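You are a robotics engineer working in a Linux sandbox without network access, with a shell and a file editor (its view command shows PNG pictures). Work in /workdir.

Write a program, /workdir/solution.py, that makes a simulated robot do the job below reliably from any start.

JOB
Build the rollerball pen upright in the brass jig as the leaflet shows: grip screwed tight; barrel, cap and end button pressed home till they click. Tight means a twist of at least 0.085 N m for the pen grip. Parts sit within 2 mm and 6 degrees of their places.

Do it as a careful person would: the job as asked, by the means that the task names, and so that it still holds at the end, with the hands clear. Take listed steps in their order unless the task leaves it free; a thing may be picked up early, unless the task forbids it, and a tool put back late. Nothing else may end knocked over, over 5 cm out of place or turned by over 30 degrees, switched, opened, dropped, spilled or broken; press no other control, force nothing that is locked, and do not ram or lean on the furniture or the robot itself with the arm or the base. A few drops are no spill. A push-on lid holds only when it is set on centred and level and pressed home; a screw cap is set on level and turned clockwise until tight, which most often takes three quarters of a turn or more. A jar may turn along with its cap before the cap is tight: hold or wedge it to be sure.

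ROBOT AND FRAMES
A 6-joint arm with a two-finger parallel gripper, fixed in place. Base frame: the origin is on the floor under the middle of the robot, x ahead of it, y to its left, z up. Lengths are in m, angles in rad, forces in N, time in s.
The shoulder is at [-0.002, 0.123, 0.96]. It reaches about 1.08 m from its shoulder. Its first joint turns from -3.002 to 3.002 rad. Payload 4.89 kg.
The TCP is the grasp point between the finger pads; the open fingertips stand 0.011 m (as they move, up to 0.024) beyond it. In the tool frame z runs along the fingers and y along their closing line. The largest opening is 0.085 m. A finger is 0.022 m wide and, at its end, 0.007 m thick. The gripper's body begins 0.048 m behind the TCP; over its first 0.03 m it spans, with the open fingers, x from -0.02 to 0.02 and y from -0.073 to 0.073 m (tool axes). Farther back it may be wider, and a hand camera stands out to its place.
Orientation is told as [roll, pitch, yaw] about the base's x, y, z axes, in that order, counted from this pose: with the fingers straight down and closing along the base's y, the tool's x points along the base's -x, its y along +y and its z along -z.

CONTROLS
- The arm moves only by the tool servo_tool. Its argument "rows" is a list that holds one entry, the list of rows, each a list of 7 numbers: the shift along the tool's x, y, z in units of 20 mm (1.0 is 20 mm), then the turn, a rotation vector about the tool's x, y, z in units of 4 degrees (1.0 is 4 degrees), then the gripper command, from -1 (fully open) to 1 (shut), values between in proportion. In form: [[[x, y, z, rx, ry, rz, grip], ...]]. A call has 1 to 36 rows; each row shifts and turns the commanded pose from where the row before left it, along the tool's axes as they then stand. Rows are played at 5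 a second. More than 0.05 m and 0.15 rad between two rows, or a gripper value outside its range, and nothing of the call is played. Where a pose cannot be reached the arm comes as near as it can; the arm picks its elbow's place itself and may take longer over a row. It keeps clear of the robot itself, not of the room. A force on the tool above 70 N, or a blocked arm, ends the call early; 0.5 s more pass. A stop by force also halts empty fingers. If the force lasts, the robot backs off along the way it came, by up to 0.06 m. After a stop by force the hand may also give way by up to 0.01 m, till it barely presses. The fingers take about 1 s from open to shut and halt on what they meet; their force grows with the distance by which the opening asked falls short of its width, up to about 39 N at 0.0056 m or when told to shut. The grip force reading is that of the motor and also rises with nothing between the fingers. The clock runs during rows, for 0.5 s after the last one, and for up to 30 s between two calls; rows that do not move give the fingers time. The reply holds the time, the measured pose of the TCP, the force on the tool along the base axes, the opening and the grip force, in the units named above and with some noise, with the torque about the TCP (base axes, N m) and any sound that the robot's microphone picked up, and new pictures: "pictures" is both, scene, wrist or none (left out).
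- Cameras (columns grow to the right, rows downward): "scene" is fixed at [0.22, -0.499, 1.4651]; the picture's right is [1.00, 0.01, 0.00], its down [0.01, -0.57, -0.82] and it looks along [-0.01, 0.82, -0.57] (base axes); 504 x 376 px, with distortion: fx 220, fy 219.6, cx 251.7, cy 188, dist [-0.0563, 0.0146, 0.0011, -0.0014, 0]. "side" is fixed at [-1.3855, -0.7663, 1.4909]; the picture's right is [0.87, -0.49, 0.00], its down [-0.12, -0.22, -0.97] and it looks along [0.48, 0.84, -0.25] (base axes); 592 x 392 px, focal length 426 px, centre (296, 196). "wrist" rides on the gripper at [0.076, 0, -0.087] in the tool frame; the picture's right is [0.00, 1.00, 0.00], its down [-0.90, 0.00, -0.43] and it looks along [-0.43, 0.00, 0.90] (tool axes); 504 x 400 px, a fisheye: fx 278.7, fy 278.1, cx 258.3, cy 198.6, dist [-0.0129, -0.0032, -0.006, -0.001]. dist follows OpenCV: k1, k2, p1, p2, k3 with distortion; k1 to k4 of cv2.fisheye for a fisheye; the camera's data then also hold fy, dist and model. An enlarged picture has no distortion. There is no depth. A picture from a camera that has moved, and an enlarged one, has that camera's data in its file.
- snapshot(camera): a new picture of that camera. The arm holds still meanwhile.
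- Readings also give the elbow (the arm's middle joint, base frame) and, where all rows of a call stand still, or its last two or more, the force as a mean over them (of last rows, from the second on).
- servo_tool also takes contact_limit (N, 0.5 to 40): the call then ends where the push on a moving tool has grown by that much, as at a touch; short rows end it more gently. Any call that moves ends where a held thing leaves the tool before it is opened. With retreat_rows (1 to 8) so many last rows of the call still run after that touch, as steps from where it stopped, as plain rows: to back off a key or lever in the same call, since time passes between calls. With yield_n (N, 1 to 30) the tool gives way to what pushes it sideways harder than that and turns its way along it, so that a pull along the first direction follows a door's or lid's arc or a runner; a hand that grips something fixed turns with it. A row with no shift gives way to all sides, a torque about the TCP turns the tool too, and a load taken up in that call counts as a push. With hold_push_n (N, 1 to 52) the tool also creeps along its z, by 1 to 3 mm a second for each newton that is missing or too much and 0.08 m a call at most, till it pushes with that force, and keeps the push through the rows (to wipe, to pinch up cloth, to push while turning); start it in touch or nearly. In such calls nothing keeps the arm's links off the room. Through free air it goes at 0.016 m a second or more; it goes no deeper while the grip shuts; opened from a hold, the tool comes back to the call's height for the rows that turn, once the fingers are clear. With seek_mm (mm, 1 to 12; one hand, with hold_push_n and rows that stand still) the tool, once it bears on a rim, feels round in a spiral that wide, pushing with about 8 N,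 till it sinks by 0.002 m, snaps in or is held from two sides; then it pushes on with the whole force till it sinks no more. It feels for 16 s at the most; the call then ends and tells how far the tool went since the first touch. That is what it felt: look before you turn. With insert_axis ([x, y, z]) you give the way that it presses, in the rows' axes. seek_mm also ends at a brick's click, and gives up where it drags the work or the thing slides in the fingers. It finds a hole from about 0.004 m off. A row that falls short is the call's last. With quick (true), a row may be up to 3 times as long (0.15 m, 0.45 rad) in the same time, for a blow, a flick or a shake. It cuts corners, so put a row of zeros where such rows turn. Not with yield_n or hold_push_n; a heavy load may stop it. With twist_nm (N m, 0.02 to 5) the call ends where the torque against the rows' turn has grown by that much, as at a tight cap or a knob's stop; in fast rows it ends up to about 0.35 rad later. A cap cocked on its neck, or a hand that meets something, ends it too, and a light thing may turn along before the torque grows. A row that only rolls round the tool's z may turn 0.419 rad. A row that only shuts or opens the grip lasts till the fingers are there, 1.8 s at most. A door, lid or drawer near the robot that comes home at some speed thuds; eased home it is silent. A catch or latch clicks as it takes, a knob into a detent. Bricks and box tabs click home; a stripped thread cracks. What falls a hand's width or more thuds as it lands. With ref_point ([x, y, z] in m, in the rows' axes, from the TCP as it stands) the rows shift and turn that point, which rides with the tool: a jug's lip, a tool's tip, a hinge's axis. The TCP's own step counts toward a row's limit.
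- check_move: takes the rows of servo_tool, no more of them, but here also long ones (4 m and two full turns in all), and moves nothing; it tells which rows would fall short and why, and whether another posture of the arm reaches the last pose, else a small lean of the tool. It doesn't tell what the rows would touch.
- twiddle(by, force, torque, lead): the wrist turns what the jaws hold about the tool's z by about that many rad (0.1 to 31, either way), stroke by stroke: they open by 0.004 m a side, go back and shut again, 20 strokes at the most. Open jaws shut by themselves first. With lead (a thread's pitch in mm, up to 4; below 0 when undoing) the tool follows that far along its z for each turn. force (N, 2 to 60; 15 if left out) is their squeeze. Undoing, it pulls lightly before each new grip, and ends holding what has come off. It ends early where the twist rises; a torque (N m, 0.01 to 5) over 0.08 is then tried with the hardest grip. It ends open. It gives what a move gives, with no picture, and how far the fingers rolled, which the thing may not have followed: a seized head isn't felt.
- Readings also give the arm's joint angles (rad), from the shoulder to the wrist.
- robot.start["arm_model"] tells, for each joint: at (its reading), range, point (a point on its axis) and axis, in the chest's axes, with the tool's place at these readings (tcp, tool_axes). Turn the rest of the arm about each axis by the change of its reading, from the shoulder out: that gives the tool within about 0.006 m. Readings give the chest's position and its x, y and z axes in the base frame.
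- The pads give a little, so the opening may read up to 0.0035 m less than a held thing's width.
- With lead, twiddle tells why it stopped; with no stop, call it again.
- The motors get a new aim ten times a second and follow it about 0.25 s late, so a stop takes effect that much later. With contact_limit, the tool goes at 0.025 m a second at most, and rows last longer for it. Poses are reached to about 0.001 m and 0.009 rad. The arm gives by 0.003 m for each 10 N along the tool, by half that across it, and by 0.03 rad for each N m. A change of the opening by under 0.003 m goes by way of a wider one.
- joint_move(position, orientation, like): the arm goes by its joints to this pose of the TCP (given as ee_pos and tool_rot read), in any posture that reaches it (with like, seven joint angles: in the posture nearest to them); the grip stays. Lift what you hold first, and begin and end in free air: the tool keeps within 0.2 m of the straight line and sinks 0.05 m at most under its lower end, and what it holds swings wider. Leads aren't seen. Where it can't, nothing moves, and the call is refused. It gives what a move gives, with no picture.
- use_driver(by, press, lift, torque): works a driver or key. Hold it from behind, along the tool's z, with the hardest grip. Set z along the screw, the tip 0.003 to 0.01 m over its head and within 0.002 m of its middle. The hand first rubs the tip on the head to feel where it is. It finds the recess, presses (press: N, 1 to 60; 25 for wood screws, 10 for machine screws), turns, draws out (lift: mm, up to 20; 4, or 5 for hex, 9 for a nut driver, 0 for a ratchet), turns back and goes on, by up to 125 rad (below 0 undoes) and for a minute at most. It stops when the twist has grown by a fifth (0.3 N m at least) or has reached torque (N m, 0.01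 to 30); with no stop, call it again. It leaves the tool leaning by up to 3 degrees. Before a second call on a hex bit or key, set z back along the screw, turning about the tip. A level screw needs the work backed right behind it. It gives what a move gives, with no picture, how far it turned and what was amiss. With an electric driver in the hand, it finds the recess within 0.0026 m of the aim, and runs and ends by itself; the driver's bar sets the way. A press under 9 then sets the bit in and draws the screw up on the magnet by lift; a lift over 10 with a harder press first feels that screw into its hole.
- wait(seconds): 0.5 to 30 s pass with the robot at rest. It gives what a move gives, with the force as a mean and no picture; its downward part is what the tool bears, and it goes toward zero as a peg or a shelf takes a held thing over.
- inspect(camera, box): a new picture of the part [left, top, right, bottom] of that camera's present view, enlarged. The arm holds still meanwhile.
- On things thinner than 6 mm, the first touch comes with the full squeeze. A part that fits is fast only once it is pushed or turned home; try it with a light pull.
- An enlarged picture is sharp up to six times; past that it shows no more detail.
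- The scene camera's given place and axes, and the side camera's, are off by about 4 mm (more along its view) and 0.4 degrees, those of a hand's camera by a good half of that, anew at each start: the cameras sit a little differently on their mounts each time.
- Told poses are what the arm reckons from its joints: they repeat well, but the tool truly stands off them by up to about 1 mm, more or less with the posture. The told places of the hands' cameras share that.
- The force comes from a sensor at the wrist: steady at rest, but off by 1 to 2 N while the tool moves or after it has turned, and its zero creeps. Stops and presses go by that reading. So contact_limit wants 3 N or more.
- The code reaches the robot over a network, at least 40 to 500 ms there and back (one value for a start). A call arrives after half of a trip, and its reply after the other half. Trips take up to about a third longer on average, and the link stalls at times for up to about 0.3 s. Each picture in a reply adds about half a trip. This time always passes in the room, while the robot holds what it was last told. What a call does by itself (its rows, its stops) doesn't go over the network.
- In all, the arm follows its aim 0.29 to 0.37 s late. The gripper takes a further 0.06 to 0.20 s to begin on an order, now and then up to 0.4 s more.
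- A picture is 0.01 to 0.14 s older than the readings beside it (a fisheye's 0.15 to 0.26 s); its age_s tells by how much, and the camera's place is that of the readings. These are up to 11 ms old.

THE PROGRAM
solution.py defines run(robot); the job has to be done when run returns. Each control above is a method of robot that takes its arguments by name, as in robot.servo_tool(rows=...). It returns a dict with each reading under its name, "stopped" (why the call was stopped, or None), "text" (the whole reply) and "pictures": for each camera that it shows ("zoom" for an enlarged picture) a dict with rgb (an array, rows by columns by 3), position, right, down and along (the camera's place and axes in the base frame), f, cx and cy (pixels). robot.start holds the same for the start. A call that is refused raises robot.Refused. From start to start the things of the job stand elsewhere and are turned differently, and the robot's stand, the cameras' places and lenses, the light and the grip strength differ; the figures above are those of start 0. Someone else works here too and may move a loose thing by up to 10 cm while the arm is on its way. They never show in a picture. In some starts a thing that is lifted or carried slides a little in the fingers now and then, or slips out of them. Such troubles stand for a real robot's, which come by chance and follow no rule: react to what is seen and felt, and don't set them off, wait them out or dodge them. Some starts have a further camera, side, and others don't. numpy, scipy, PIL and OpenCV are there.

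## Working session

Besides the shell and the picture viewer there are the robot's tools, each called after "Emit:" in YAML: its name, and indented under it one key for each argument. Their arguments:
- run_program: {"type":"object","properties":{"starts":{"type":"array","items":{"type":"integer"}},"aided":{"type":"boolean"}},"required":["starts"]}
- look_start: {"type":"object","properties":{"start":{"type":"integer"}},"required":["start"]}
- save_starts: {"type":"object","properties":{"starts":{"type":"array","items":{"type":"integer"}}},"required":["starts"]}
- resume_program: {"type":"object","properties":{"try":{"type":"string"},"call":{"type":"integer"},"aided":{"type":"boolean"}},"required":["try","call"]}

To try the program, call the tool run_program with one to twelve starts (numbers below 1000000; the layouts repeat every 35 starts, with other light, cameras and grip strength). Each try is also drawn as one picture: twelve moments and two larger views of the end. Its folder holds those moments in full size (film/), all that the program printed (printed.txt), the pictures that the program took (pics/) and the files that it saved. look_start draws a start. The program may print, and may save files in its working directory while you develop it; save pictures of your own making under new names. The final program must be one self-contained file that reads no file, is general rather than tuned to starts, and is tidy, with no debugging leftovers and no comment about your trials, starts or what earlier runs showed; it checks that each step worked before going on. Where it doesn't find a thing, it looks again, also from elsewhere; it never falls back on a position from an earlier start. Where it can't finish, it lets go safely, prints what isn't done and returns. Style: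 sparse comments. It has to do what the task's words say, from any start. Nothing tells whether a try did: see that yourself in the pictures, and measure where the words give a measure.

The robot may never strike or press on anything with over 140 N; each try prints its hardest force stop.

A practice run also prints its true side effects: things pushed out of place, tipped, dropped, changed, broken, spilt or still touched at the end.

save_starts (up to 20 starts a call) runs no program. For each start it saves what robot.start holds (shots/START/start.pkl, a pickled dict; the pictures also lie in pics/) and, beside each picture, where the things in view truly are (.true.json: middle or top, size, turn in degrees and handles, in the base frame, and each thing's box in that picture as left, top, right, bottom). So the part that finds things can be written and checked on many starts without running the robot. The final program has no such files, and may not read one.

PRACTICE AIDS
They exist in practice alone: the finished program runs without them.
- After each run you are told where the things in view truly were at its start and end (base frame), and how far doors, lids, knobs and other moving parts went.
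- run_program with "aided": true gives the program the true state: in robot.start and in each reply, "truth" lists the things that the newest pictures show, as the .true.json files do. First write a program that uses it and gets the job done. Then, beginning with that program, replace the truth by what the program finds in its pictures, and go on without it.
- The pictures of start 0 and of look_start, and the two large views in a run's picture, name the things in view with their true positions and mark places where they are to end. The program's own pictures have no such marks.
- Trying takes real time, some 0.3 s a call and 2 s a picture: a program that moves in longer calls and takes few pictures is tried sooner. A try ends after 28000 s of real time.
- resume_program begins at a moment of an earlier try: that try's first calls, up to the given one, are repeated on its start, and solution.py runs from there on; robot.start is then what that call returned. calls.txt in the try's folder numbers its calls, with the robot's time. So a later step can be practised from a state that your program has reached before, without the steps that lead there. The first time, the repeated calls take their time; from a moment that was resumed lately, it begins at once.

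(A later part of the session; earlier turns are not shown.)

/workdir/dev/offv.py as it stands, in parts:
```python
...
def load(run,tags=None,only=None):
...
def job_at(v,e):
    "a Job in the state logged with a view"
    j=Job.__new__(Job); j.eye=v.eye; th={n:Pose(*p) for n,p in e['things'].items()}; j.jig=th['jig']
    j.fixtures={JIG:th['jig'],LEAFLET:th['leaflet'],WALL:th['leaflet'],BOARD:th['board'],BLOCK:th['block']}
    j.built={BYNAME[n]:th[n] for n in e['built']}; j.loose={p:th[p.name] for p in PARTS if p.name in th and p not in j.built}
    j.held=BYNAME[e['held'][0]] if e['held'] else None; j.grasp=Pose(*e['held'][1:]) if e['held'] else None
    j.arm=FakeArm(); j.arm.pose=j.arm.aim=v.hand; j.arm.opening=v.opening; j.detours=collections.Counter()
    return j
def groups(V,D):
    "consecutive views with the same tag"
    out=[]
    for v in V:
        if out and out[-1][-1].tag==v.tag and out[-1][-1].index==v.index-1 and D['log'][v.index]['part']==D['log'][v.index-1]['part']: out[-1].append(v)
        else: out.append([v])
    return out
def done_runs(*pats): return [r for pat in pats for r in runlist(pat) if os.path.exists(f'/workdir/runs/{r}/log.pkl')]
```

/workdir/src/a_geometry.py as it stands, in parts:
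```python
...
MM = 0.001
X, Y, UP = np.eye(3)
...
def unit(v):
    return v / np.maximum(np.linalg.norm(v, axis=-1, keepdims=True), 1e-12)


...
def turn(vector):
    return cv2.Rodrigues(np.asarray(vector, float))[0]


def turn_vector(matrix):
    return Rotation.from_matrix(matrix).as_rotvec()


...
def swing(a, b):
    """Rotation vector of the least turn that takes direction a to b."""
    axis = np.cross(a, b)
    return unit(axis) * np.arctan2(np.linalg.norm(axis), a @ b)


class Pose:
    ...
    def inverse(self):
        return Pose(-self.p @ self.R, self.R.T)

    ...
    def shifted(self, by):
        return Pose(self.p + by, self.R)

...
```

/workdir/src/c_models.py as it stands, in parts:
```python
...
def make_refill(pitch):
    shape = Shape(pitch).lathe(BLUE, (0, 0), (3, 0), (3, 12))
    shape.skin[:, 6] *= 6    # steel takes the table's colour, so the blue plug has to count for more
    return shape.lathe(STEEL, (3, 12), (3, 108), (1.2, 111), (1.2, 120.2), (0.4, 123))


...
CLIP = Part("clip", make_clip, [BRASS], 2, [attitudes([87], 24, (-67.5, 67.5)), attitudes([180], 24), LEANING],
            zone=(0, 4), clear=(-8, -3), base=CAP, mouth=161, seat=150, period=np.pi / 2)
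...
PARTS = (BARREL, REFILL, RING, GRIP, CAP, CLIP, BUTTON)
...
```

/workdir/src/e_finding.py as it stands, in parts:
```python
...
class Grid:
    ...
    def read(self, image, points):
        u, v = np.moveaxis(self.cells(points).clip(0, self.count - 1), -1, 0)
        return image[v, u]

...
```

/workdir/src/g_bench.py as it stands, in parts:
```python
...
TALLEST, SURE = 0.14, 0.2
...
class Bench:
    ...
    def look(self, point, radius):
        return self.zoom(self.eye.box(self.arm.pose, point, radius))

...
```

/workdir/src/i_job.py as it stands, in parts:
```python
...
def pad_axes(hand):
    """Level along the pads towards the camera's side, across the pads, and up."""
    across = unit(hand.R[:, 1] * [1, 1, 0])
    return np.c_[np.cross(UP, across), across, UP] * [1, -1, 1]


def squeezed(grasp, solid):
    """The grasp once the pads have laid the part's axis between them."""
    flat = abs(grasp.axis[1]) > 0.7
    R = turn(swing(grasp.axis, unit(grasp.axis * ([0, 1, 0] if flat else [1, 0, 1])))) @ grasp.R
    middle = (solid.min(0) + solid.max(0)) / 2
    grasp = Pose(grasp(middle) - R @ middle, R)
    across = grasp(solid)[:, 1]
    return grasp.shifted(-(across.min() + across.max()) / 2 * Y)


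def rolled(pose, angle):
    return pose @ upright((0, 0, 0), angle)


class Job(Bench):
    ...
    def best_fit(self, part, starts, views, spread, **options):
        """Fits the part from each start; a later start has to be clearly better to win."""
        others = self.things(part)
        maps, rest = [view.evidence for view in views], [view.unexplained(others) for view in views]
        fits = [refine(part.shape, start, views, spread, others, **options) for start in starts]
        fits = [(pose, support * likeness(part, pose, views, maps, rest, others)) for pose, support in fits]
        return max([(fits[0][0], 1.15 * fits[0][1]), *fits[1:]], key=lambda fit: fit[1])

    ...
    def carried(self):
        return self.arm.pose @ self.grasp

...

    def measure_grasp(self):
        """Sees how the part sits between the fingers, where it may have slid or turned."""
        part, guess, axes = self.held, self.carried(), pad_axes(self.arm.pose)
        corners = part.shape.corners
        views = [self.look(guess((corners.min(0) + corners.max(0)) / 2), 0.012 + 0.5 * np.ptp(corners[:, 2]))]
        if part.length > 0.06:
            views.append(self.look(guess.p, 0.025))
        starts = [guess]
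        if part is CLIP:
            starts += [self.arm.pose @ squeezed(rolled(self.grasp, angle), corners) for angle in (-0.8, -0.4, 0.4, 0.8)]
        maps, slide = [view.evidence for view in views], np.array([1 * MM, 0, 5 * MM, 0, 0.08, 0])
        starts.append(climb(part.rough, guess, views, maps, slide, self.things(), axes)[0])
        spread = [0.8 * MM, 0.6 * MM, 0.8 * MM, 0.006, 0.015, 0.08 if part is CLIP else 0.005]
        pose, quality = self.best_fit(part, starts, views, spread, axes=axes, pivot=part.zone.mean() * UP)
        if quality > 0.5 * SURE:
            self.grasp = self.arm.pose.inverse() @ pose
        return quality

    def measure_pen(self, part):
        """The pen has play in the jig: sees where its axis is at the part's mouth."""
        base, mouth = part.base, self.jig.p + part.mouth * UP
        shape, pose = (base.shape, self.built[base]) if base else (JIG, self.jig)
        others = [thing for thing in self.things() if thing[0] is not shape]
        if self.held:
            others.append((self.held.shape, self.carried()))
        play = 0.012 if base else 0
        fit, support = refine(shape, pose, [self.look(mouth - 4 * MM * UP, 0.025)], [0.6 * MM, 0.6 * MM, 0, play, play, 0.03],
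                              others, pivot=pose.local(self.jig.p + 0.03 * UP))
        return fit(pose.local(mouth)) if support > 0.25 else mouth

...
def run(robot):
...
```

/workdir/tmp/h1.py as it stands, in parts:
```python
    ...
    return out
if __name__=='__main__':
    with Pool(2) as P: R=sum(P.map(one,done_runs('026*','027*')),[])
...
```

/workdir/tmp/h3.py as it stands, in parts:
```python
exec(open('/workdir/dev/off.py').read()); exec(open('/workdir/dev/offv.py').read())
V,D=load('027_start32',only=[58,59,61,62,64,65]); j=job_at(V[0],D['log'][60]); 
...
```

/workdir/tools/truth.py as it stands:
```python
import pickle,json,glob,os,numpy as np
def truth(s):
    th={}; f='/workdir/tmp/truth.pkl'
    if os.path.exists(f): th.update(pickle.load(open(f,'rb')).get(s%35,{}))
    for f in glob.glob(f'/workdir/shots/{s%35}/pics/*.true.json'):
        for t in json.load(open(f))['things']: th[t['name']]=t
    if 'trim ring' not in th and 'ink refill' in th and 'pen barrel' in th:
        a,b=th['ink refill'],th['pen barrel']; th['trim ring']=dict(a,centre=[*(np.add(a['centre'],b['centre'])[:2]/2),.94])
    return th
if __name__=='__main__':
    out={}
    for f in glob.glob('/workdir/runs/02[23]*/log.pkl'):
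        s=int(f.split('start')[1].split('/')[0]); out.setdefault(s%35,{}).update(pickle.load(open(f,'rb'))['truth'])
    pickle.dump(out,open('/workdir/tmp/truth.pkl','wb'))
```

View /workdir/tmp/m.png

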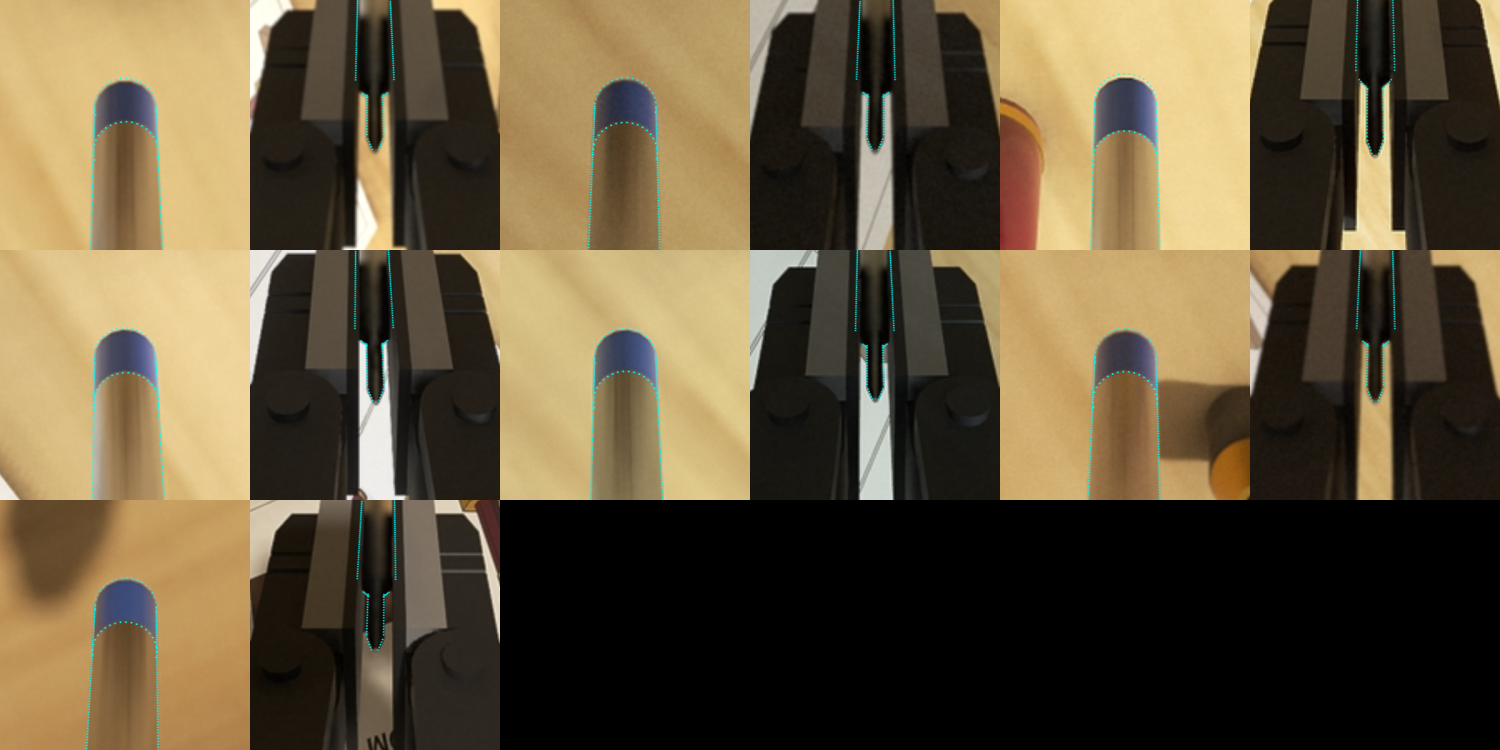

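```bash
cd /workdir; sed -i 's/(3, 0), (3, 12))/(3, 0), (3, 11))/; s/lathe(STEEL, (3, 12)/lathe(STEEL, (3, 11)/' src/c_models.py; python3 - <<'E'
p='src/i_job.py'; s=open(p).read()
a=s.index("    def measure_grasp(self):"); b=s.index("    def measure_pen(self")
s=s[:a]+'''    def fit_grasp(self, views):
        """Where the held part is: as it was picked, unless a slide or a turn in the fingers fits clearly better."""
        part, hand, corners = self.held, self.arm.pose, self.held.shape.corners
        options = dict(axes=pad_axes(hand), pivot=part.zone.mean() * UP)
        (along, across, _), roll = options["axes"].T, 0.08 if part is CLIP else 0.005
        starts = [self.carried()]
        if part is CLIP:
            starts += [hand @ squeezed(rolled(self.grasp, angle), corners) for angle in (-0.8, -0.4, 0.4, 0.8)]
        firm = self.best_fit(part, starts, views, [0.8 * MM, 0.8 * MM, 0.5 * MM, 0.006, 0.015, roll], **options)
        guess = Pose(starts[0].p, firm[0].R)
        starts = [guess.shifted(by * MM * UP) for by in (0, 3, 6, -3, -6, -9, -12, -16, -20)]
        starts += [guess.shifted(by * MM * along) for by in (-6, -3, 3, 6)]
        starts += [turned(guess, across * by, options["pivot"]) for by in (-0.3, -0.2, -0.1, -0.05, 0.05, 0.1, 0.2, 0.3)]
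        for _ in range(2):
            slid = self.best_fit(part, starts, views, [3 * MM, 0.8 * MM, 4 * MM, 0.006, 0.06, roll], reach=2 * MM, **options)
            starts = [slid[0]]
        return slid if slid[1] > 1.25 * firm[1] + 0.04 else firm

    def measure_grasp(self):
        part, guess = self.held, self.carried()
        corners = part.shape.corners
        views = [self.look(guess((corners.min(0) + corners.max(0)) / 2), 0.016 + 0.5 * np.ptp(corners[:, 2]))]
        if part.length > 0.06:
            views.append(self.look(guess.p, 0.025))
        pose, quality = self.fit_grasp(views)
        if quality > 0.5 * SURE:
            self.grasp = self.arm.pose.inverse() @ pose
        return quality

'''+s[b:]
s=s.replace('''def rolled(pose, angle):''','''def turned(pose, vector, pivot):
    R = turn(vector) @ pose.R
    return Pose(pose(pivot) - R @ pivot, R)


def rolled(pose, angle):''')
s=s.replace('''    R = turn(swing(grasp.axis, unit(grasp.axis * ([0, 1, 0] if flat else [1, 0, 1])))) @ grasp.R
    middle = (solid.min(0) + solid.max(0)) / 2
    grasp = Pose(grasp(middle) - R @ middle, R)
''','''    laid = unit(grasp.axis * ([0, 1, 0] if flat else [1, 0, 1]))
    grasp = turned(grasp, swing(grasp.axis, laid), (solid.min(0) + solid.max(0)) / 2)
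''')
open(p,'w').write(s)
E
cat > tmp/h4.py <<'E'
exec(open('/workdir/dev/off.py').read()); exec(open('/workdir/dev/offv.py').read())
def one(run):
    V,D=load(run,tags=['measure_grasp']); out=[]
    for g in groups(V,D):
        j=job_at(g[0],D['log'][g[0].index]); part=j.held; g=[v for v in g if np.allclose(v.hand.p,g[0].hand.p,atol=5e-4)]
        guess=j.carried(); A=pad_axes(j.arm.pose); piv=part.zone.mean()*UP; t=time.time()
        ref,q=j.fit_grasp(g); t=time.time()-t
        line_=f"{run[4:]:8s} {part.name:10s} {t:.0f}s q {q:.2f} d {((ref.p-guess.p)@A*1e3).round(1)}"
        for dx,dz,tilt in ((0,-2.5,0),(0,-7.5,0),(4,-4,0),(0,0,.13),(0,-5,-.1)):
            j.grasp=j.arm.pose.inverse()@turned(guess,-A[:,1]*tilt,piv).shifted(-A@[dx*MM,0,dz*MM])
            w,qw=j.fit_grasp(g); e=(w.p-ref.p)@A*1e3
            line_+=f" |{e[0]:5.1f}{e[2]:5.1f}{np.degrees(turn_vector(w.R@ref.R.T)@A[:,1]):4.0f}"
        out.append((PARTS.index(part),line_))
    return out
if __name__=='__main__':
    with Pool(2) as P: R=sum(P.map(one,done_runs('026*','027*')),[])
    for _,l in sorted(R): print(l)
E
export OMP_NUM_THREADS=1 OPENBLAS_NUM_THREADS=1; time python3 tmp/h4.py
```

```text
start1   barrel     2s q 0.62 d [ 1.4  0.6 -0.3] | -1.0 -1.6   1 | -1.0 -1.6   1 | -1.1 -1.6   1 | -1.0 -1.5   1 | -4.1 -5.8   5
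start22  barrel     3s q 0.50 d [-0.6 -0.8  0.1] |  1.6  2.3  -1 |  0.7  1.0   0 |  0.6  0.9   0 |  0.7  1.1   0 |  1.3  2.0   1
start24  barrel     3s q 0.62 d [-1.   0.   0.4] |  1.2  1.9  -0 |  0.4  0.7   0 |  2.4  3.6  -2 |  0.4  0.7   0 |  0.6  0.9   0
start3   barrel     3s q 0.51 d [-0.1 -0.4  0.2] |  0.9  1.9   0 |  0.4  0.8   0 |  0.3  0.7   0 |  0.6  1.2   0 |  0.4  0.9   0
start30  barrel     2s q 0.48 d [-1.3 -0.2  0.3] |  1.0  1.9   0 |  0.2  0.3   0 |  0.4  0.7   0 |  0.1  0.2  -0 |  0.2  0.4   0
start32  barrel     3s q 0.51 d [-0.5 -0.5 -0.2] |  0.9  2.2  -0 | -1.0 -2.5  -1 | -1.0 -2.5  -1 | -1.0 -2.5  -1 | -0.9 -2.2  -1
start7   barrel     3s q 0.85 d [-0.3  0.2  0.1] |  0.8  2.1   0 |  0.2  0.4   0 |  0.1  0.3   0 |  0.2  0.5   0 |  0.2  0.5   0
start1   refill     2s q 0.57 d [-0.1  1.1  0. ] |  0.9  2.3  -0 | -3.2 -8.2   0 | -7.3-18.9  -0 | -0.5 -1.3  -0 | -5.7-12.8   3
start22  refill     2s q 0.55 d [-0.3 -0.8  0. ] |  1.3  2.4  -0 | -1.7 -3.6  -1 | -2.1 -4.5  -2 | -0.8 -1.6  -1 | -5.7-10.1   2
start24  refill     2s q 0.47 d [-0.7  0.5  0.1] |  0.9  2.3  -0 |  3.0  7.2  -1 | -6.8-18.0   1 | -0.1 -0.2  -0 | -5.5-15.0   2
start3   refill     2s q 0.44 d [ 0.  -1.3  0. ] |  0.9  2.3  -0 | -1.0 -2.9  -1 | -1.1 -3.0  -1 | -0.4 -1.1  -0 | -6.1-14.6   3
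start30  refill     2s q 0.63 d [-0.   0.2 -0.1] |  1.0  2.6  -1 | -1.1 -3.2  -1 | -1.9 -5.4  -1 | -0.7 -1.9  -0 | -6.0-14.3   3
start32  refill     2s q 0.38 d [-1.1 -0.4 -0.1] |  1.1  2.5  -1 | -1.1 -2.9  -1 | -1.8 -5.0  -1 | -0.5 -1.4  -0 | -3.2 -7.7   1
start7   refill     2s q 0.59 d [-0. -0. -0.] |  1.0  2.5  -0 | -2.3 -6.5  -1 | -2.9 -8.4  -2 | -1.5 -4.3  -1 | -4.6-12.2   1
start1   trim ring  1s q 0.76 d [-0.3  0.9  0.3] |  1.4  1.5  -1 | -0.8 -0.8   2 | -0.9 -0.9   2 |  0.7 -0.1  -7 | -0.8 -0.7   2
start22  trim ring  1s q 0.74 d [-0.2 -0.8  0. ] |  1.3  1.7  -1 | -0.9 -1.1   2 | -1.2 -1.6   2 |  0.6  0.5  -6 | -1.2 -1.5   2
start3   trim ring  1s q 0.77 d [-0.4 -1.4  0.2] |  1.2  1.6  -1 | -0.3 -0.4   1 | -0.4 -0.4   1 | -0.3 -0.3   1 | -0.5 -0.5   2
start30  trim ring  1s q 0.76 d [-0.3  0.7  0.1] |  1.2  1.7  -1 | -0.8 -1.1   2 | -1.0 -1.3   2 |  0.5  0.5  -6 | -1.0 -1.3   2
start7   trim ring  1s q 0.77 d [-0.7  0.   0.2] |  1.2  1.7  -1 | -0.6 -0.7   1 | -0.6 -0.7   1 |  0.5  0.5  -6 | -0.7 -0.8   2
start1   grip       1s q 0.44 d [-0.5  1.   0.6] |  1.3  1.4   1 |  0.9  1.0   1 |  0.9  0.9   0 |  0.9  0.9   0 |  1.0  1.0   1
start22  grip       1s q 0.48 d [ 0.5 -0.6  0.1] |  1.1  1.9   1 |  0.8  1.4   0 |  0.8  1.3   0 |  0.7  1.1   0 |  0.3  4.3   6
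start3   grip       1s q 0.41 d [ 0.3 -1.   0.3] |  1.1  1.8   1 |  0.6  0.9   0 |  0.6  0.9   0 |  0.6  0.9   0 |  0.7  1.0   0
start30  grip       1s q 0.18 d [0.5 0.9 0.1] | -0.6  2.2  -1 |  0.6  3.9  -5 | -0.0  2.0  -2 |  0.8  2.6  -4 |  0.9  3.6  -5
start7   grip       1s q 0.46 d [ 0.4 -0.1  0.1] |  1.1  1.8   1 |  0.5  0.8   0 |  0.5  0.7   0 |  0.5  0.8   0 |  0.4  4.2   6
start1   cap        1s q 0.17 d [-0.1  0.9  0. ] |  1.2  2.4  -1 | -1.8 -3.3   2 | -0.3 -0.6  -0 | -1.4 -2.5   3 | -3.4 -6.0   6
start22  cap        1s q 0.20 d [ 0.5 -0.5 -0.2] |  1.5  2.2  -1 | -0.6 -1.0  -1 | -1.5 -2.6  -2 | -1.4 -2.5  -2 |  0.2  0.2   0
start3   cap        1s q 0.41 d [-0.9 -0.7  0. ] | -3.8 -3.3   4 | -3.8 -2.8   4 | -3.9 -4.0   3 | -2.6 -1.6   3 | -3.2  4.9   5
start30  cap        1s q 0.15 d [-0.2  0.8 -0. ] |  1.1  2.4  -1 | -1.1 -3.1  -2 | -2.1 -5.4  -3 | -1.8 -4.6  -3 | -0.4 -1.0  -1
start7   cap        1s q 0.38 d [-0.4  0.6 -0.1] |  1.2  2.4  -1 | -0.7 -1.4  -1 | -1.7 -4.0  -3 | -0.6 -1.1  -0 | -0.7  5.0   5
start1   clip       1s q 0.62 d [-0.9  0.8  0.5] |  1.5  1.6   0 |  0.3  0.3   0 |  0.4  0.4   0 |  0.3  0.3   0 |  0.3  0.3   1
start22  clip       1s q 0.57 d [ 0.5 -0.6 -0.3] | -0.3 -0.3   1 | -0.3 -0.3   0 | -0.5 -0.5   0 | -0.5 -0.5   0 | -0.1 -0.1   1
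start3   clip       1s q 0.49 d [-0.2 -1.  -2. ] | -0.1 -0.0   0 |  2.2  0.8  -0 | -1.4 -0.5   1 | -0.1 -0.0   0 | -1.0 -0.3   1
start30  clip       1s q 0.59 d [0.7 0.5 0.1] | -0.1  1.7  -5 | -0.2  2.1  -6 | -0.2  2.3  -6 |  0.4  0.4  -9 |  0.1  1.8  -9
start7   clip       1s q 0.13 d [ 0.4 -0.  -0.4] | -0.1 -3.9  -1 | -4.0  4.1 -16 | -1.6 -3.4   6 | -0.7 -3.7  -7 | -0.7 -3.1   6
start1   end button 1s q 0.53 d [-0.1  0.9  0.1] |  1.2  2.1   0 |  0.4  0.3  -3 |  0.9  1.5   0 |  0.6 -0.0  -7 |  0.9  2.3   6
start22  end button 1s q 0.55 d [-0.5 -1.1  0.2] |  1.3  2.0   1 |  0.6  0.5  -3 |  0.5  0.1  -4 |  0.6 -0.0  -7 |  2.2  4.1   7
start3   end button 1s q 0.57 d [-0.3 -1.1  0.2] |  1.3  2.0   0 |  1.0  1.2  -2 |  0.7  0.9  -1 |  0.6 -0.0  -7 |  2.1  4.2   6
start30  end button 1s q 0.68 d [-0.2  1.2  0.1] |  1.2  2.0   1 |  0.3 -0.2  -5 |  0.1 -0.7  -6 |  0.6 -0.1  -7 |  2.1  4.2   6
start7   end button 1s q 0.63 d [ 0.3  0.6 -0.1] |  1.3  2.0   0 | -0.5 -1.4  -5 | -0.6 -1.5  -5 |  0.6 -0.1  -7 |  0.2  0.9   5
real	3m16.628s
user	5m40.026s
sys	0m0.471s
```

```bash
cd /workdir; wc -l src/*.py; cat tools/build.sh; ls
```

```text
   84 src/a_geometry.py
  156 src/b_shapes.py
  145 src/c_models.py
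  250 src/d_vision.py
  200 src/e_finding.py
  171 src/f_arm.py
  267 src/g_bench.py
  152 src/h_grasps.py
  333 src/i_job.py
 1758 total
cd /workdir; cat src/*.py dev/log.py "$@" > solution.py; python3 -m py_compile solution.py && echo built
__pycache__
dev
pics
runs
shots
solution.py
src
start0
tmp
tools
```

```bash
cd /workdir; cat src/a_geometry.py src/b_shapes.py src/c_models.py
```

```text
"""Builds the rollerball pen in the brass jig, guided by the wrist camera and the force sensor."""
import collections
import contextlib
import functools
import itertools

import cv2
import numpy as np
from scipy import ndimage
from scipy.spatial import ConvexHull
from scipy.spatial.transform import Rotation

MM = 0.001
X, Y, UP = np.eye(3)
DOWNWARD = np.diag([-1.0, 1.0, -1.0])


# ---------------------------------------------------------------- geometry

def unit(v):
    return v / np.maximum(np.linalg.norm(v, axis=-1, keepdims=True), 1e-12)


def wrap(angle, period=2 * np.pi):
    return (angle + period / 2) % period - period / 2


def turn(vector):
    return cv2.Rodrigues(np.asarray(vector, float))[0]


def turn_vector(matrix):
    return Rotation.from_matrix(matrix).as_rotvec()


def bearing(v):
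    return np.arctan2(v[1], v[0])


def level(angle):
    return np.array([np.cos(angle), np.sin(angle), 0.0])


def swing(a, b):
    """Rotation vector of the least turn that takes direction a to b."""
    axis = np.cross(a, b)
    return unit(axis) * np.arctan2(np.linalg.norm(axis), a @ b)


class Pose:
    def __init__(self, p=(0, 0, 0), R=np.eye(3)):
        self.p, self.R = np.array(p, float), np.array(R, float)

    def __matmul__(self, other):
        return Pose(self.p + self.R @ other.p, self.R @ other.R)

    def __call__(self, points):
        return np.asarray(points) @ self.R.T + self.p

    def inverse(self):
        return Pose(-self.p @ self.R, self.R.T)

    def local(self, points):
        return (np.asarray(points) - self.p) @ self.R

    def shifted(self, by):
        return Pose(self.p + by, self.R)

    @property
    def axis(self):
        return self.R[:, 2]

    @property
    def yaw(self):
        return bearing(self.R[:, 0])


def upright(p, yaw=0.0):
    return Pose(p, turn(UP * yaw))


def hand_turn(heading, lean=0.0):
    """Fingers down and leaning towards the heading; the camera trails behind."""
    return turn(UP * heading) @ turn(-Y * lean) @ DOWNWARD


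# ---------------------------------------------------------------- shapes (given in mm)

WOOD, BRASS, RED, BLACK, WALNUT, WHITE, STEEL, BLUE = range(8)


def hexagon(across_flats):
    return across_flats / np.sqrt(3) * np.array([level(a)[:2] for a in np.radians(30 + 60 * np.arange(6))])


def rectangle(x0, x1, y0, y1):
    return np.array([[x0, y0], [x1, y0], [x1, y1], [x0, y1]], float)


def ring_of(count):
    a = 2 * np.pi * np.arange(count) / count
    return np.c_[np.cos(a), np.sin(a), np.zeros(count)]


def midpoints(count):
    return (np.arange(max(1, int(count))) + 0.5) / max(1, int(count))


def table(count, *columns):
    return np.column_stack([np.broadcast_to(c, (count, np.shape(c)[-1] if np.ndim(c) else 1)) for c in columns])


class Shape:
    """A rigid thing: the edges and skin that a camera sees, and the room that it takes."""

    def __init__(self, pitch=1.0):
        self.pitch = pitch
        self.edges = np.zeros((0, 10))   # point, tangent, outward, colour
        self.flanks = np.zeros((0, 7))   # centre of a circle, radius, radial and axial normal, colour
        self.skin = np.zeros((0, 8))     # point, normal, area, colour
        self.pieces = []                 # corners, bounding planes and colour of each convex piece

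    def edge(self, a, b, outward, colour):
        k = midpoints(np.linalg.norm(b - a) / self.pitch + 1)[:, None]
        self.edges = np.r_[self.edges, table(len(k), (a + k * (b - a)) * MM, unit(b - a), outward, colour)]

    def cover(self, points, normals, area, colour):
        share = area * MM ** 2 / len(points)
        self.skin = np.r_[self.skin, table(len(points), points * MM, normals, share, colour)]

    def patch(self, a, b, c, colour):
        """Skin on the parallelogram with the corner a and its neighbours b and c."""
        s, t = (midpoints(np.linalg.norm(q - a) / self.pitch / 3 + 1) for q in (b, c))
        normal = np.cross(b - a, c - a)
        self.cover(np.array([a + i * (b - a) + j * (c - a) for i in s for j in t]),
                   unit(normal), np.linalg.norm(normal), colour)

    def piece(self, corners, colour):
        planes = np.unique(ConvexHull(corners * MM).equations.round(7), axis=0)
        self.pieces.append((corners * MM, planes, colour))

    def prism(self, corners, z0, z1, colour, hole=None):
        low, high = (np.c_[corners, np.full(len(corners), z)] for z in (z0, z1))
        self.piece(np.r_[low, high], colour)
        outward = unit(np.cross(np.roll(low, -1, 0) - low, UP))
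        for i, j in zip(range(len(low)), np.roll(range(len(low)), -1)):
            self.patch(low[i], low[j], high[i], colour)
            self.edge(high[i], high[j], outward[i] + UP * (colour != WOOD), colour)
            if colour != WOOD:
                self.edge(low[i], low[j], outward[i] - UP, colour)
                self.edge(low[j], high[j], outward[i] + outward[j], colour)
            if hole:
                a, b = (high[k] * [hole, hole, 1] for k in (i, j))
                self.edge(a, b, UP - outward[i], colour)
                self.patch(a, high[i], b, colour)
        if len(corners) == 4:
            self.patch(high[0], high[1], high[3], colour)
            self.patch(low[0], low[3], low[1], colour)
        return self

    def lathe(self, colour, *profile, at=(0, 0)):
        """A turned piece; the profile's points (radius, height) run outwards, up and inwards."""
        at, profile = np.r_[at, 0], np.array(profile, float)
        normals = unit(np.diff(profile, axis=0))[:, ::-1] * [1, -1]
        for (r0, z0), (r1, z1), (nr, nz) in zip(profile, profile[1:], normals):
            length = np.hypot(r1 - r0, z1 - z0)
            steps = midpoints(length / self.pitch / 3 + 1)
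            for k in steps:
                r = r0 + k * (r1 - r0)
                c = ring_of(max(8, int(2 * r / self.pitch)))
                self.cover(at + r * c + UP * (z0 + k * (z1 - z0)), nr * c + nz * UP,
                           2 * np.pi * r * length / len(steps), colour)
            if z1 > z0:
                k = midpoints(length / self.pitch + 1)[:, None]
                circles = np.c_[at + UP * (z0 + k * (z1 - z0)), r0 + k * (r1 - r0)] * MM
                self.flanks = np.r_[self.flanks, table(len(k), circles, [nr, nz], colour)]
                self.piece(at + np.r_[r0 * ring_of(16) + UP * z0, r1 * ring_of(16) + UP * z1], colour)
        before = np.r_[[normals[0][::-1] * [1, -1]], normals]
        after = np.r_[normals, [normals[-1][::-1] * [-1, 1]]]
        for (r, z), a, b in zip(profile, before, after):
            if r > 1 and a @ b < 0.8:
                c = ring_of(int(2 * np.pi * r / self.pitch) + 6)
                rim = table(len(c), (at + r * c + UP * z) * MM, np.cross(UP, c), (a + b)[0] * c + (a + b)[1] * UP, colour)
                self.edges = np.r_[self.edges, rim]
        return self

    def add(self, other, height):
        for name in ("edges", "flanks", "skin"):
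            rows = getattr(other, name).copy()
            rows[:, 2] += height
            setattr(self, name, np.r_[getattr(self, name), rows])
        for corners, _, colour in other.pieces:
            self.piece((corners + UP * height) / MM, colour)
        return self

    def skirt(self, *strips):
        """Bare table around the thing, as strips (x0, x1, y0, y1)."""
        for strip in strips:
            a, b, _, c = np.c_[rectangle(*strip), np.zeros(4)]
            self.patch(a, b, c, WOOD)
        return self

    @property
    def slab(self):
        """Only the lowest piece."""
        shape = Shape()
        shape.pieces = self.pieces[:1]
        return shape

    @property
    def corners(self):
        return np.concatenate([piece[0] for piece in self.pieces])

    def hides(self, eye, points):
        """Which of the points lie behind this shape, seen from the eye (all in its own frame)."""
        hidden = np.zeros(len(points), bool)
        for _, planes, _ in self.pieces:
            room = -planes[:, 3] - 0.1 * MM - planes[:, :3] @ eye
            rate = (points - eye) @ planes[:, :3].T
            t = room / np.where(np.abs(rate) < 1e-12, 1e-12, rate)
            hidden |= np.where(rate < 0, t, 0).max(1) < np.where(rate < 0, 1, t).min(1).clip(max=1)
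        return hidden

    def outline(self, eye):
        """The visible edge points, the outward direction across each edge, and the colour within."""
        points, colours = self.edges[:, :3], self.edges[:, 9]
        across = unit(np.cross(self.edges[:, 3:6], points - eye))
        across *= np.where(np.sum(across * self.edges[:, 6:9], 1) < 0, -1, 1)[:, None]
        centres, (r, nr, nz, colour) = self.flanks[:, :3], self.flanks[:, 3:].T
        to_eye = eye - centres
        cos = (nr * r - nz * to_eye[:, 2]) / (nr * np.hypot(to_eye[:, 0], to_eye[:, 1]) + 1e-12)
        seen = np.abs(cos) < 0.98
        for side in (-1, 1):
            a = np.arctan2(to_eye[:, 1], to_eye[:, 0]) + side * np.arccos(cos.clip(-1, 1))
            radial = np.c_[np.cos(a), np.sin(a), 0 * a]
            points = np.r_[points, (centres + r[:, None] * radial)[seen]]
            across = np.r_[across, (nr[:, None] * radial + nz[:, None] * UP)[seen]]
            colours = np.r_[colours, colour[seen]]
        seen = ~self.hides(eye, points)
        return points[seen], across[seen], colours[seen].astype(int)


def make_jig(pitch):
    shape = Shape(pitch).prism(rectangle(-50, 50, -30, 30), 0, 12, WALNUT)
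    shape.skin = shape.skin[np.hypot(shape.skin[:, 0], shape.skin[:, 1]) > 17 * MM]
    return shape.prism(hexagon(30), 12, 44, BRASS, hole=14.35 / 30)


def make_block(pitch):
    shape = Shape(pitch).prism(rectangle(-90, 90, -30, 30), 0, 26, WOOD)
    return shape.lathe(STEEL, (7, 26), (7, 38), (5, 38), (5, 43.5), (0, 44))


def make_board(pitch):
    shape = Shape(pitch).prism(rectangle(-90, 90, -60, 60), 0, 18, WOOD)
    for at, r, top in (((50, -32), 2.5, 23), ((-50, -32), 4.8, 24), ((50, 32), 6.1, 35)):
        shape.lathe(STEEL, (r, 18), (r, top), (0, top), at=at)
    return shape.lathe(STEEL, (7.7, 18), (7.7, 60), (2.3, 60), (2.3, 69), (0, 69), at=(-50, 32))


def make_leaflet(pitch):
    shape = Shape(pitch)
    a, b, c, d = (np.array([x, y, z], float) for y, z in ((-96, 0), (55, 265)) for x in (-210, 210))
    shape.patch(a, b, c, WHITE)
    for start, end, outward in ((a, b, a - c), (c, d, c - a), (a, c, -X), (b, d, X)):
        shape.edge(start, end, outward, WHITE)
    slope = np.linspace(a, c, 15)[:, 1:]
    for front, back in zip(slope, slope[1:]):
        shape.piece(np.array([(x, *q) for x in (-210, 210) for q in (front, back, (96, front[1]))]), WHITE)
    return shape


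def make_wall():
    """The room behind the leaflet's stand."""
    shape = Shape()
    shape.piece(np.array(list(itertools.product((-1500, 1500), (130, 900), (0, 2000)))), WHITE)
    return shape


def make_barrel(pitch):
    shape = Shape(pitch).prism(hexagon(14), 0, 88, RED)
    return shape.lathe(BRASS, (5.1, 88), (5.1, 97.7), (3.55, 98))


def make_refill(pitch):
    shape = Shape(pitch).lathe(BLUE, (0, 0), (3, 0), (3, 11))
    shape.skin[:, 6] *= 6    # steel takes the table's colour, so the blue plug has to count for more
    return shape.lathe(STEEL, (3, 11), (3, 108), (1.2, 111), (1.2, 120.2), (0.4, 123))


def make_ring(pitch):
    return Shape(pitch).lathe(BRASS, (5.5, 0), (8.7, 0), (8.7, 3.8), (5.5, 4))


def make_grip(pitch):
    shape = Shape(pitch).lathe(BLACK, (5.3, 0), (6.85, 0), (6.5, 10), (6.62, 21))
    return shape.lathe(BRASS, (6.62, 21), (3, 30), (1.7, 30))


def make_cap(pitch):
    shape = Shape(pitch).lathe(RED, (7.2, 0), (8.7, 0), (8.7, 1.3)).lathe(BRASS, (8.8, 1.3), (8.8, 5))
    return shape.lathe(RED, (8.7, 5), (8.7, 45.7), (2.45, 46)).lathe(BRASS, (2.45, 46), (2.45, 56.7), (0, 57))


def make_clip(pitch):
    shape = Shape(pitch).lathe(BRASS, (2.8, 0), (8.7, 0.1), (8.7, 3.9), (2.8, 4))
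    return shape.prism(rectangle(9.8, 10.9, -2.45, 2.45), -34, 3.5, BRASS)


def make_button(pitch):
    return Shape(pitch).lathe(BLACK, (2.6, 0), (7.95, 0), (7.95, 10.6), (7.1, 12.4), (4.5, 13.6), (0, 14))


def tip_length(opening):
    """How far the fingertips stand beyond the TCP."""
    return np.sqrt((57.1 * MM) ** 2 - (opening / 2 - 4.9 * MM) ** 2) - 32 * MM


def finger_boxes(opening):
    """Pad, back and knuckle of one finger: half width, y range, z range (mm)."""
    y, z = opening / 2 / MM, tip_length(opening) / MM
    return [(11, y, y + 7.5, z - 38, z), (7.5, y + 7, y + 14, z - 38, z - 6), (14.5, y + 2, y + 31, z - 52, z - 37)]


@functools.cache
def fingers(opening_mm):
    shape = Shape()
    for x, y0, y1, z0, z1 in finger_boxes(opening_mm * MM):
        for side in (-1, 1):
            shape.piece(np.array(list(itertools.product((-x, x), (side * y0, side * y1), (z0, z1)))), WHITE)
    return shape


def hand_shape(opening):
    return fingers(round(opening / MM * 2) / 2)


def attitudes(tilts, yaws, rolls=(0,)):
    """Rotations for all combinations of these angles (degrees)."""
    angles = list(itertools.product(np.arange(yaws) * 360 / yaws, tilts, rolls))
    return Rotation.from_euler("ZYZ", angles, degrees=True).as_matrix()


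class Part:
    """A part of the pen. Heights on the part count from its foot, heights on the pen from the table (mm)."""

    def __init__(self, name, make, colours, mark, rests, zone, clear, base, mouth, seat, click=0, slots=(), period=0.0):
        self.name, self.shape, self.rough = name, make(0.6), make(1.2)
        self.colours, self.mark = colours, UP * mark * MM      # its most telling colours, and where they are
        self.rests = rests                                     # the ways in which it can lie or stand
        self.zone = np.array(zone) * MM                        # where it is gripped
        self.clear = np.array(clear) * MM                      # how low the pads may reach: at worst, and at best
        self.base = base                                       # the part that it goes on
        self.mouth, self.seat = mouth * MM, seat * MM          # where its foot enters, and where it ends
        self.click = click                                     # a push (N) that clicks it home
        self.slots = np.array(slots).reshape(-1, 3) * MM       # its places on the parts block
        self.period = period                                   # of its flats; 0 if it is round
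        self.length = self.shape.corners[:, 2].max()
        self.girth = np.ptp(self.shape.corners, axis=0).min()
        self.middle = UP * self.length / 2


STANDING, HEADLONG, LYING = attitudes([0], 1), attitudes([180], 1), attitudes([90], 36)
LEANING = attitudes([30, 50, 70], 24, range(0, 360, 45))
HOLES = [(-60, 0, 6), (60, 0, 6)]
BARREL = Part("barrel", make_barrel, [RED], 44, [attitudes([0], 1, range(0, 60, 10)), attitudes([90], 72)],
              zone=(50, 88), clear=(38, 50), base=None, mouth=44, seat=12, click=22, slots=HOLES, period=np.pi / 3)
REFILL = Part("refill", make_refill, [BLUE], 6, [STANDING, attitudes([90], 180)],
              zone=(70, 108), clear=(60, 96), base=BARREL, mouth=110, seat=16, slots=HOLES)
RING = Part("trim ring", make_ring, [BRASS], 2, [STANDING],
            zone=(0, 4), clear=(-4, -2), base=BARREL, mouth=110, seat=100, slots=(0, 0, 38))
GRIP = Part("grip", make_grip, [BLACK, BRASS], 13, [STANDING, LYING],
            zone=(0, 21), clear=(-1, 3), base=BARREL, mouth=111.3, seat=104)
CAP = Part("cap", make_cap, [RED], 23, [STANDING, LYING],
           zone=(8, 45), clear=(3, 12), base=GRIP, mouth=126, seat=104, click=20)
CLIP = Part("clip", make_clip, [BRASS], 2, [attitudes([87], 24, (-67.5, 67.5)), attitudes([180], 24), LEANING],
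            zone=(0, 4), clear=(-8, -3), base=CAP, mouth=161, seat=150, period=np.pi / 2)
BUTTON = Part("end button", make_button, [BLACK], 7, [STANDING, HEADLONG, LYING],
              zone=(0, 10.6), clear=(-3.5, 2), base=CAP, mouth=161, seat=154, click=12)
PARTS = (BARREL, REFILL, RING, GRIP, CAP, CLIP, BUTTON)

JIG, BLOCK, BOARD, LEAFLET, WALL = make_jig(1.0), make_block(1.5), make_board(1.5), make_leaflet(5), make_wall()
SLABS = (JIG, BOARD, BLOCK)
ROUGH_JIG = make_jig(3).skirt((-65, 65, -45, -33), (-65, 65, 33, 45), (-65, -53, -30, 30), (53, 65, -30, 30))
ROUGH_LEAFLET = make_leaflet(12).skirt((-230, 230, -130, -100), (-270, -215, -100, -40), (215, 270, -100, -40))
```

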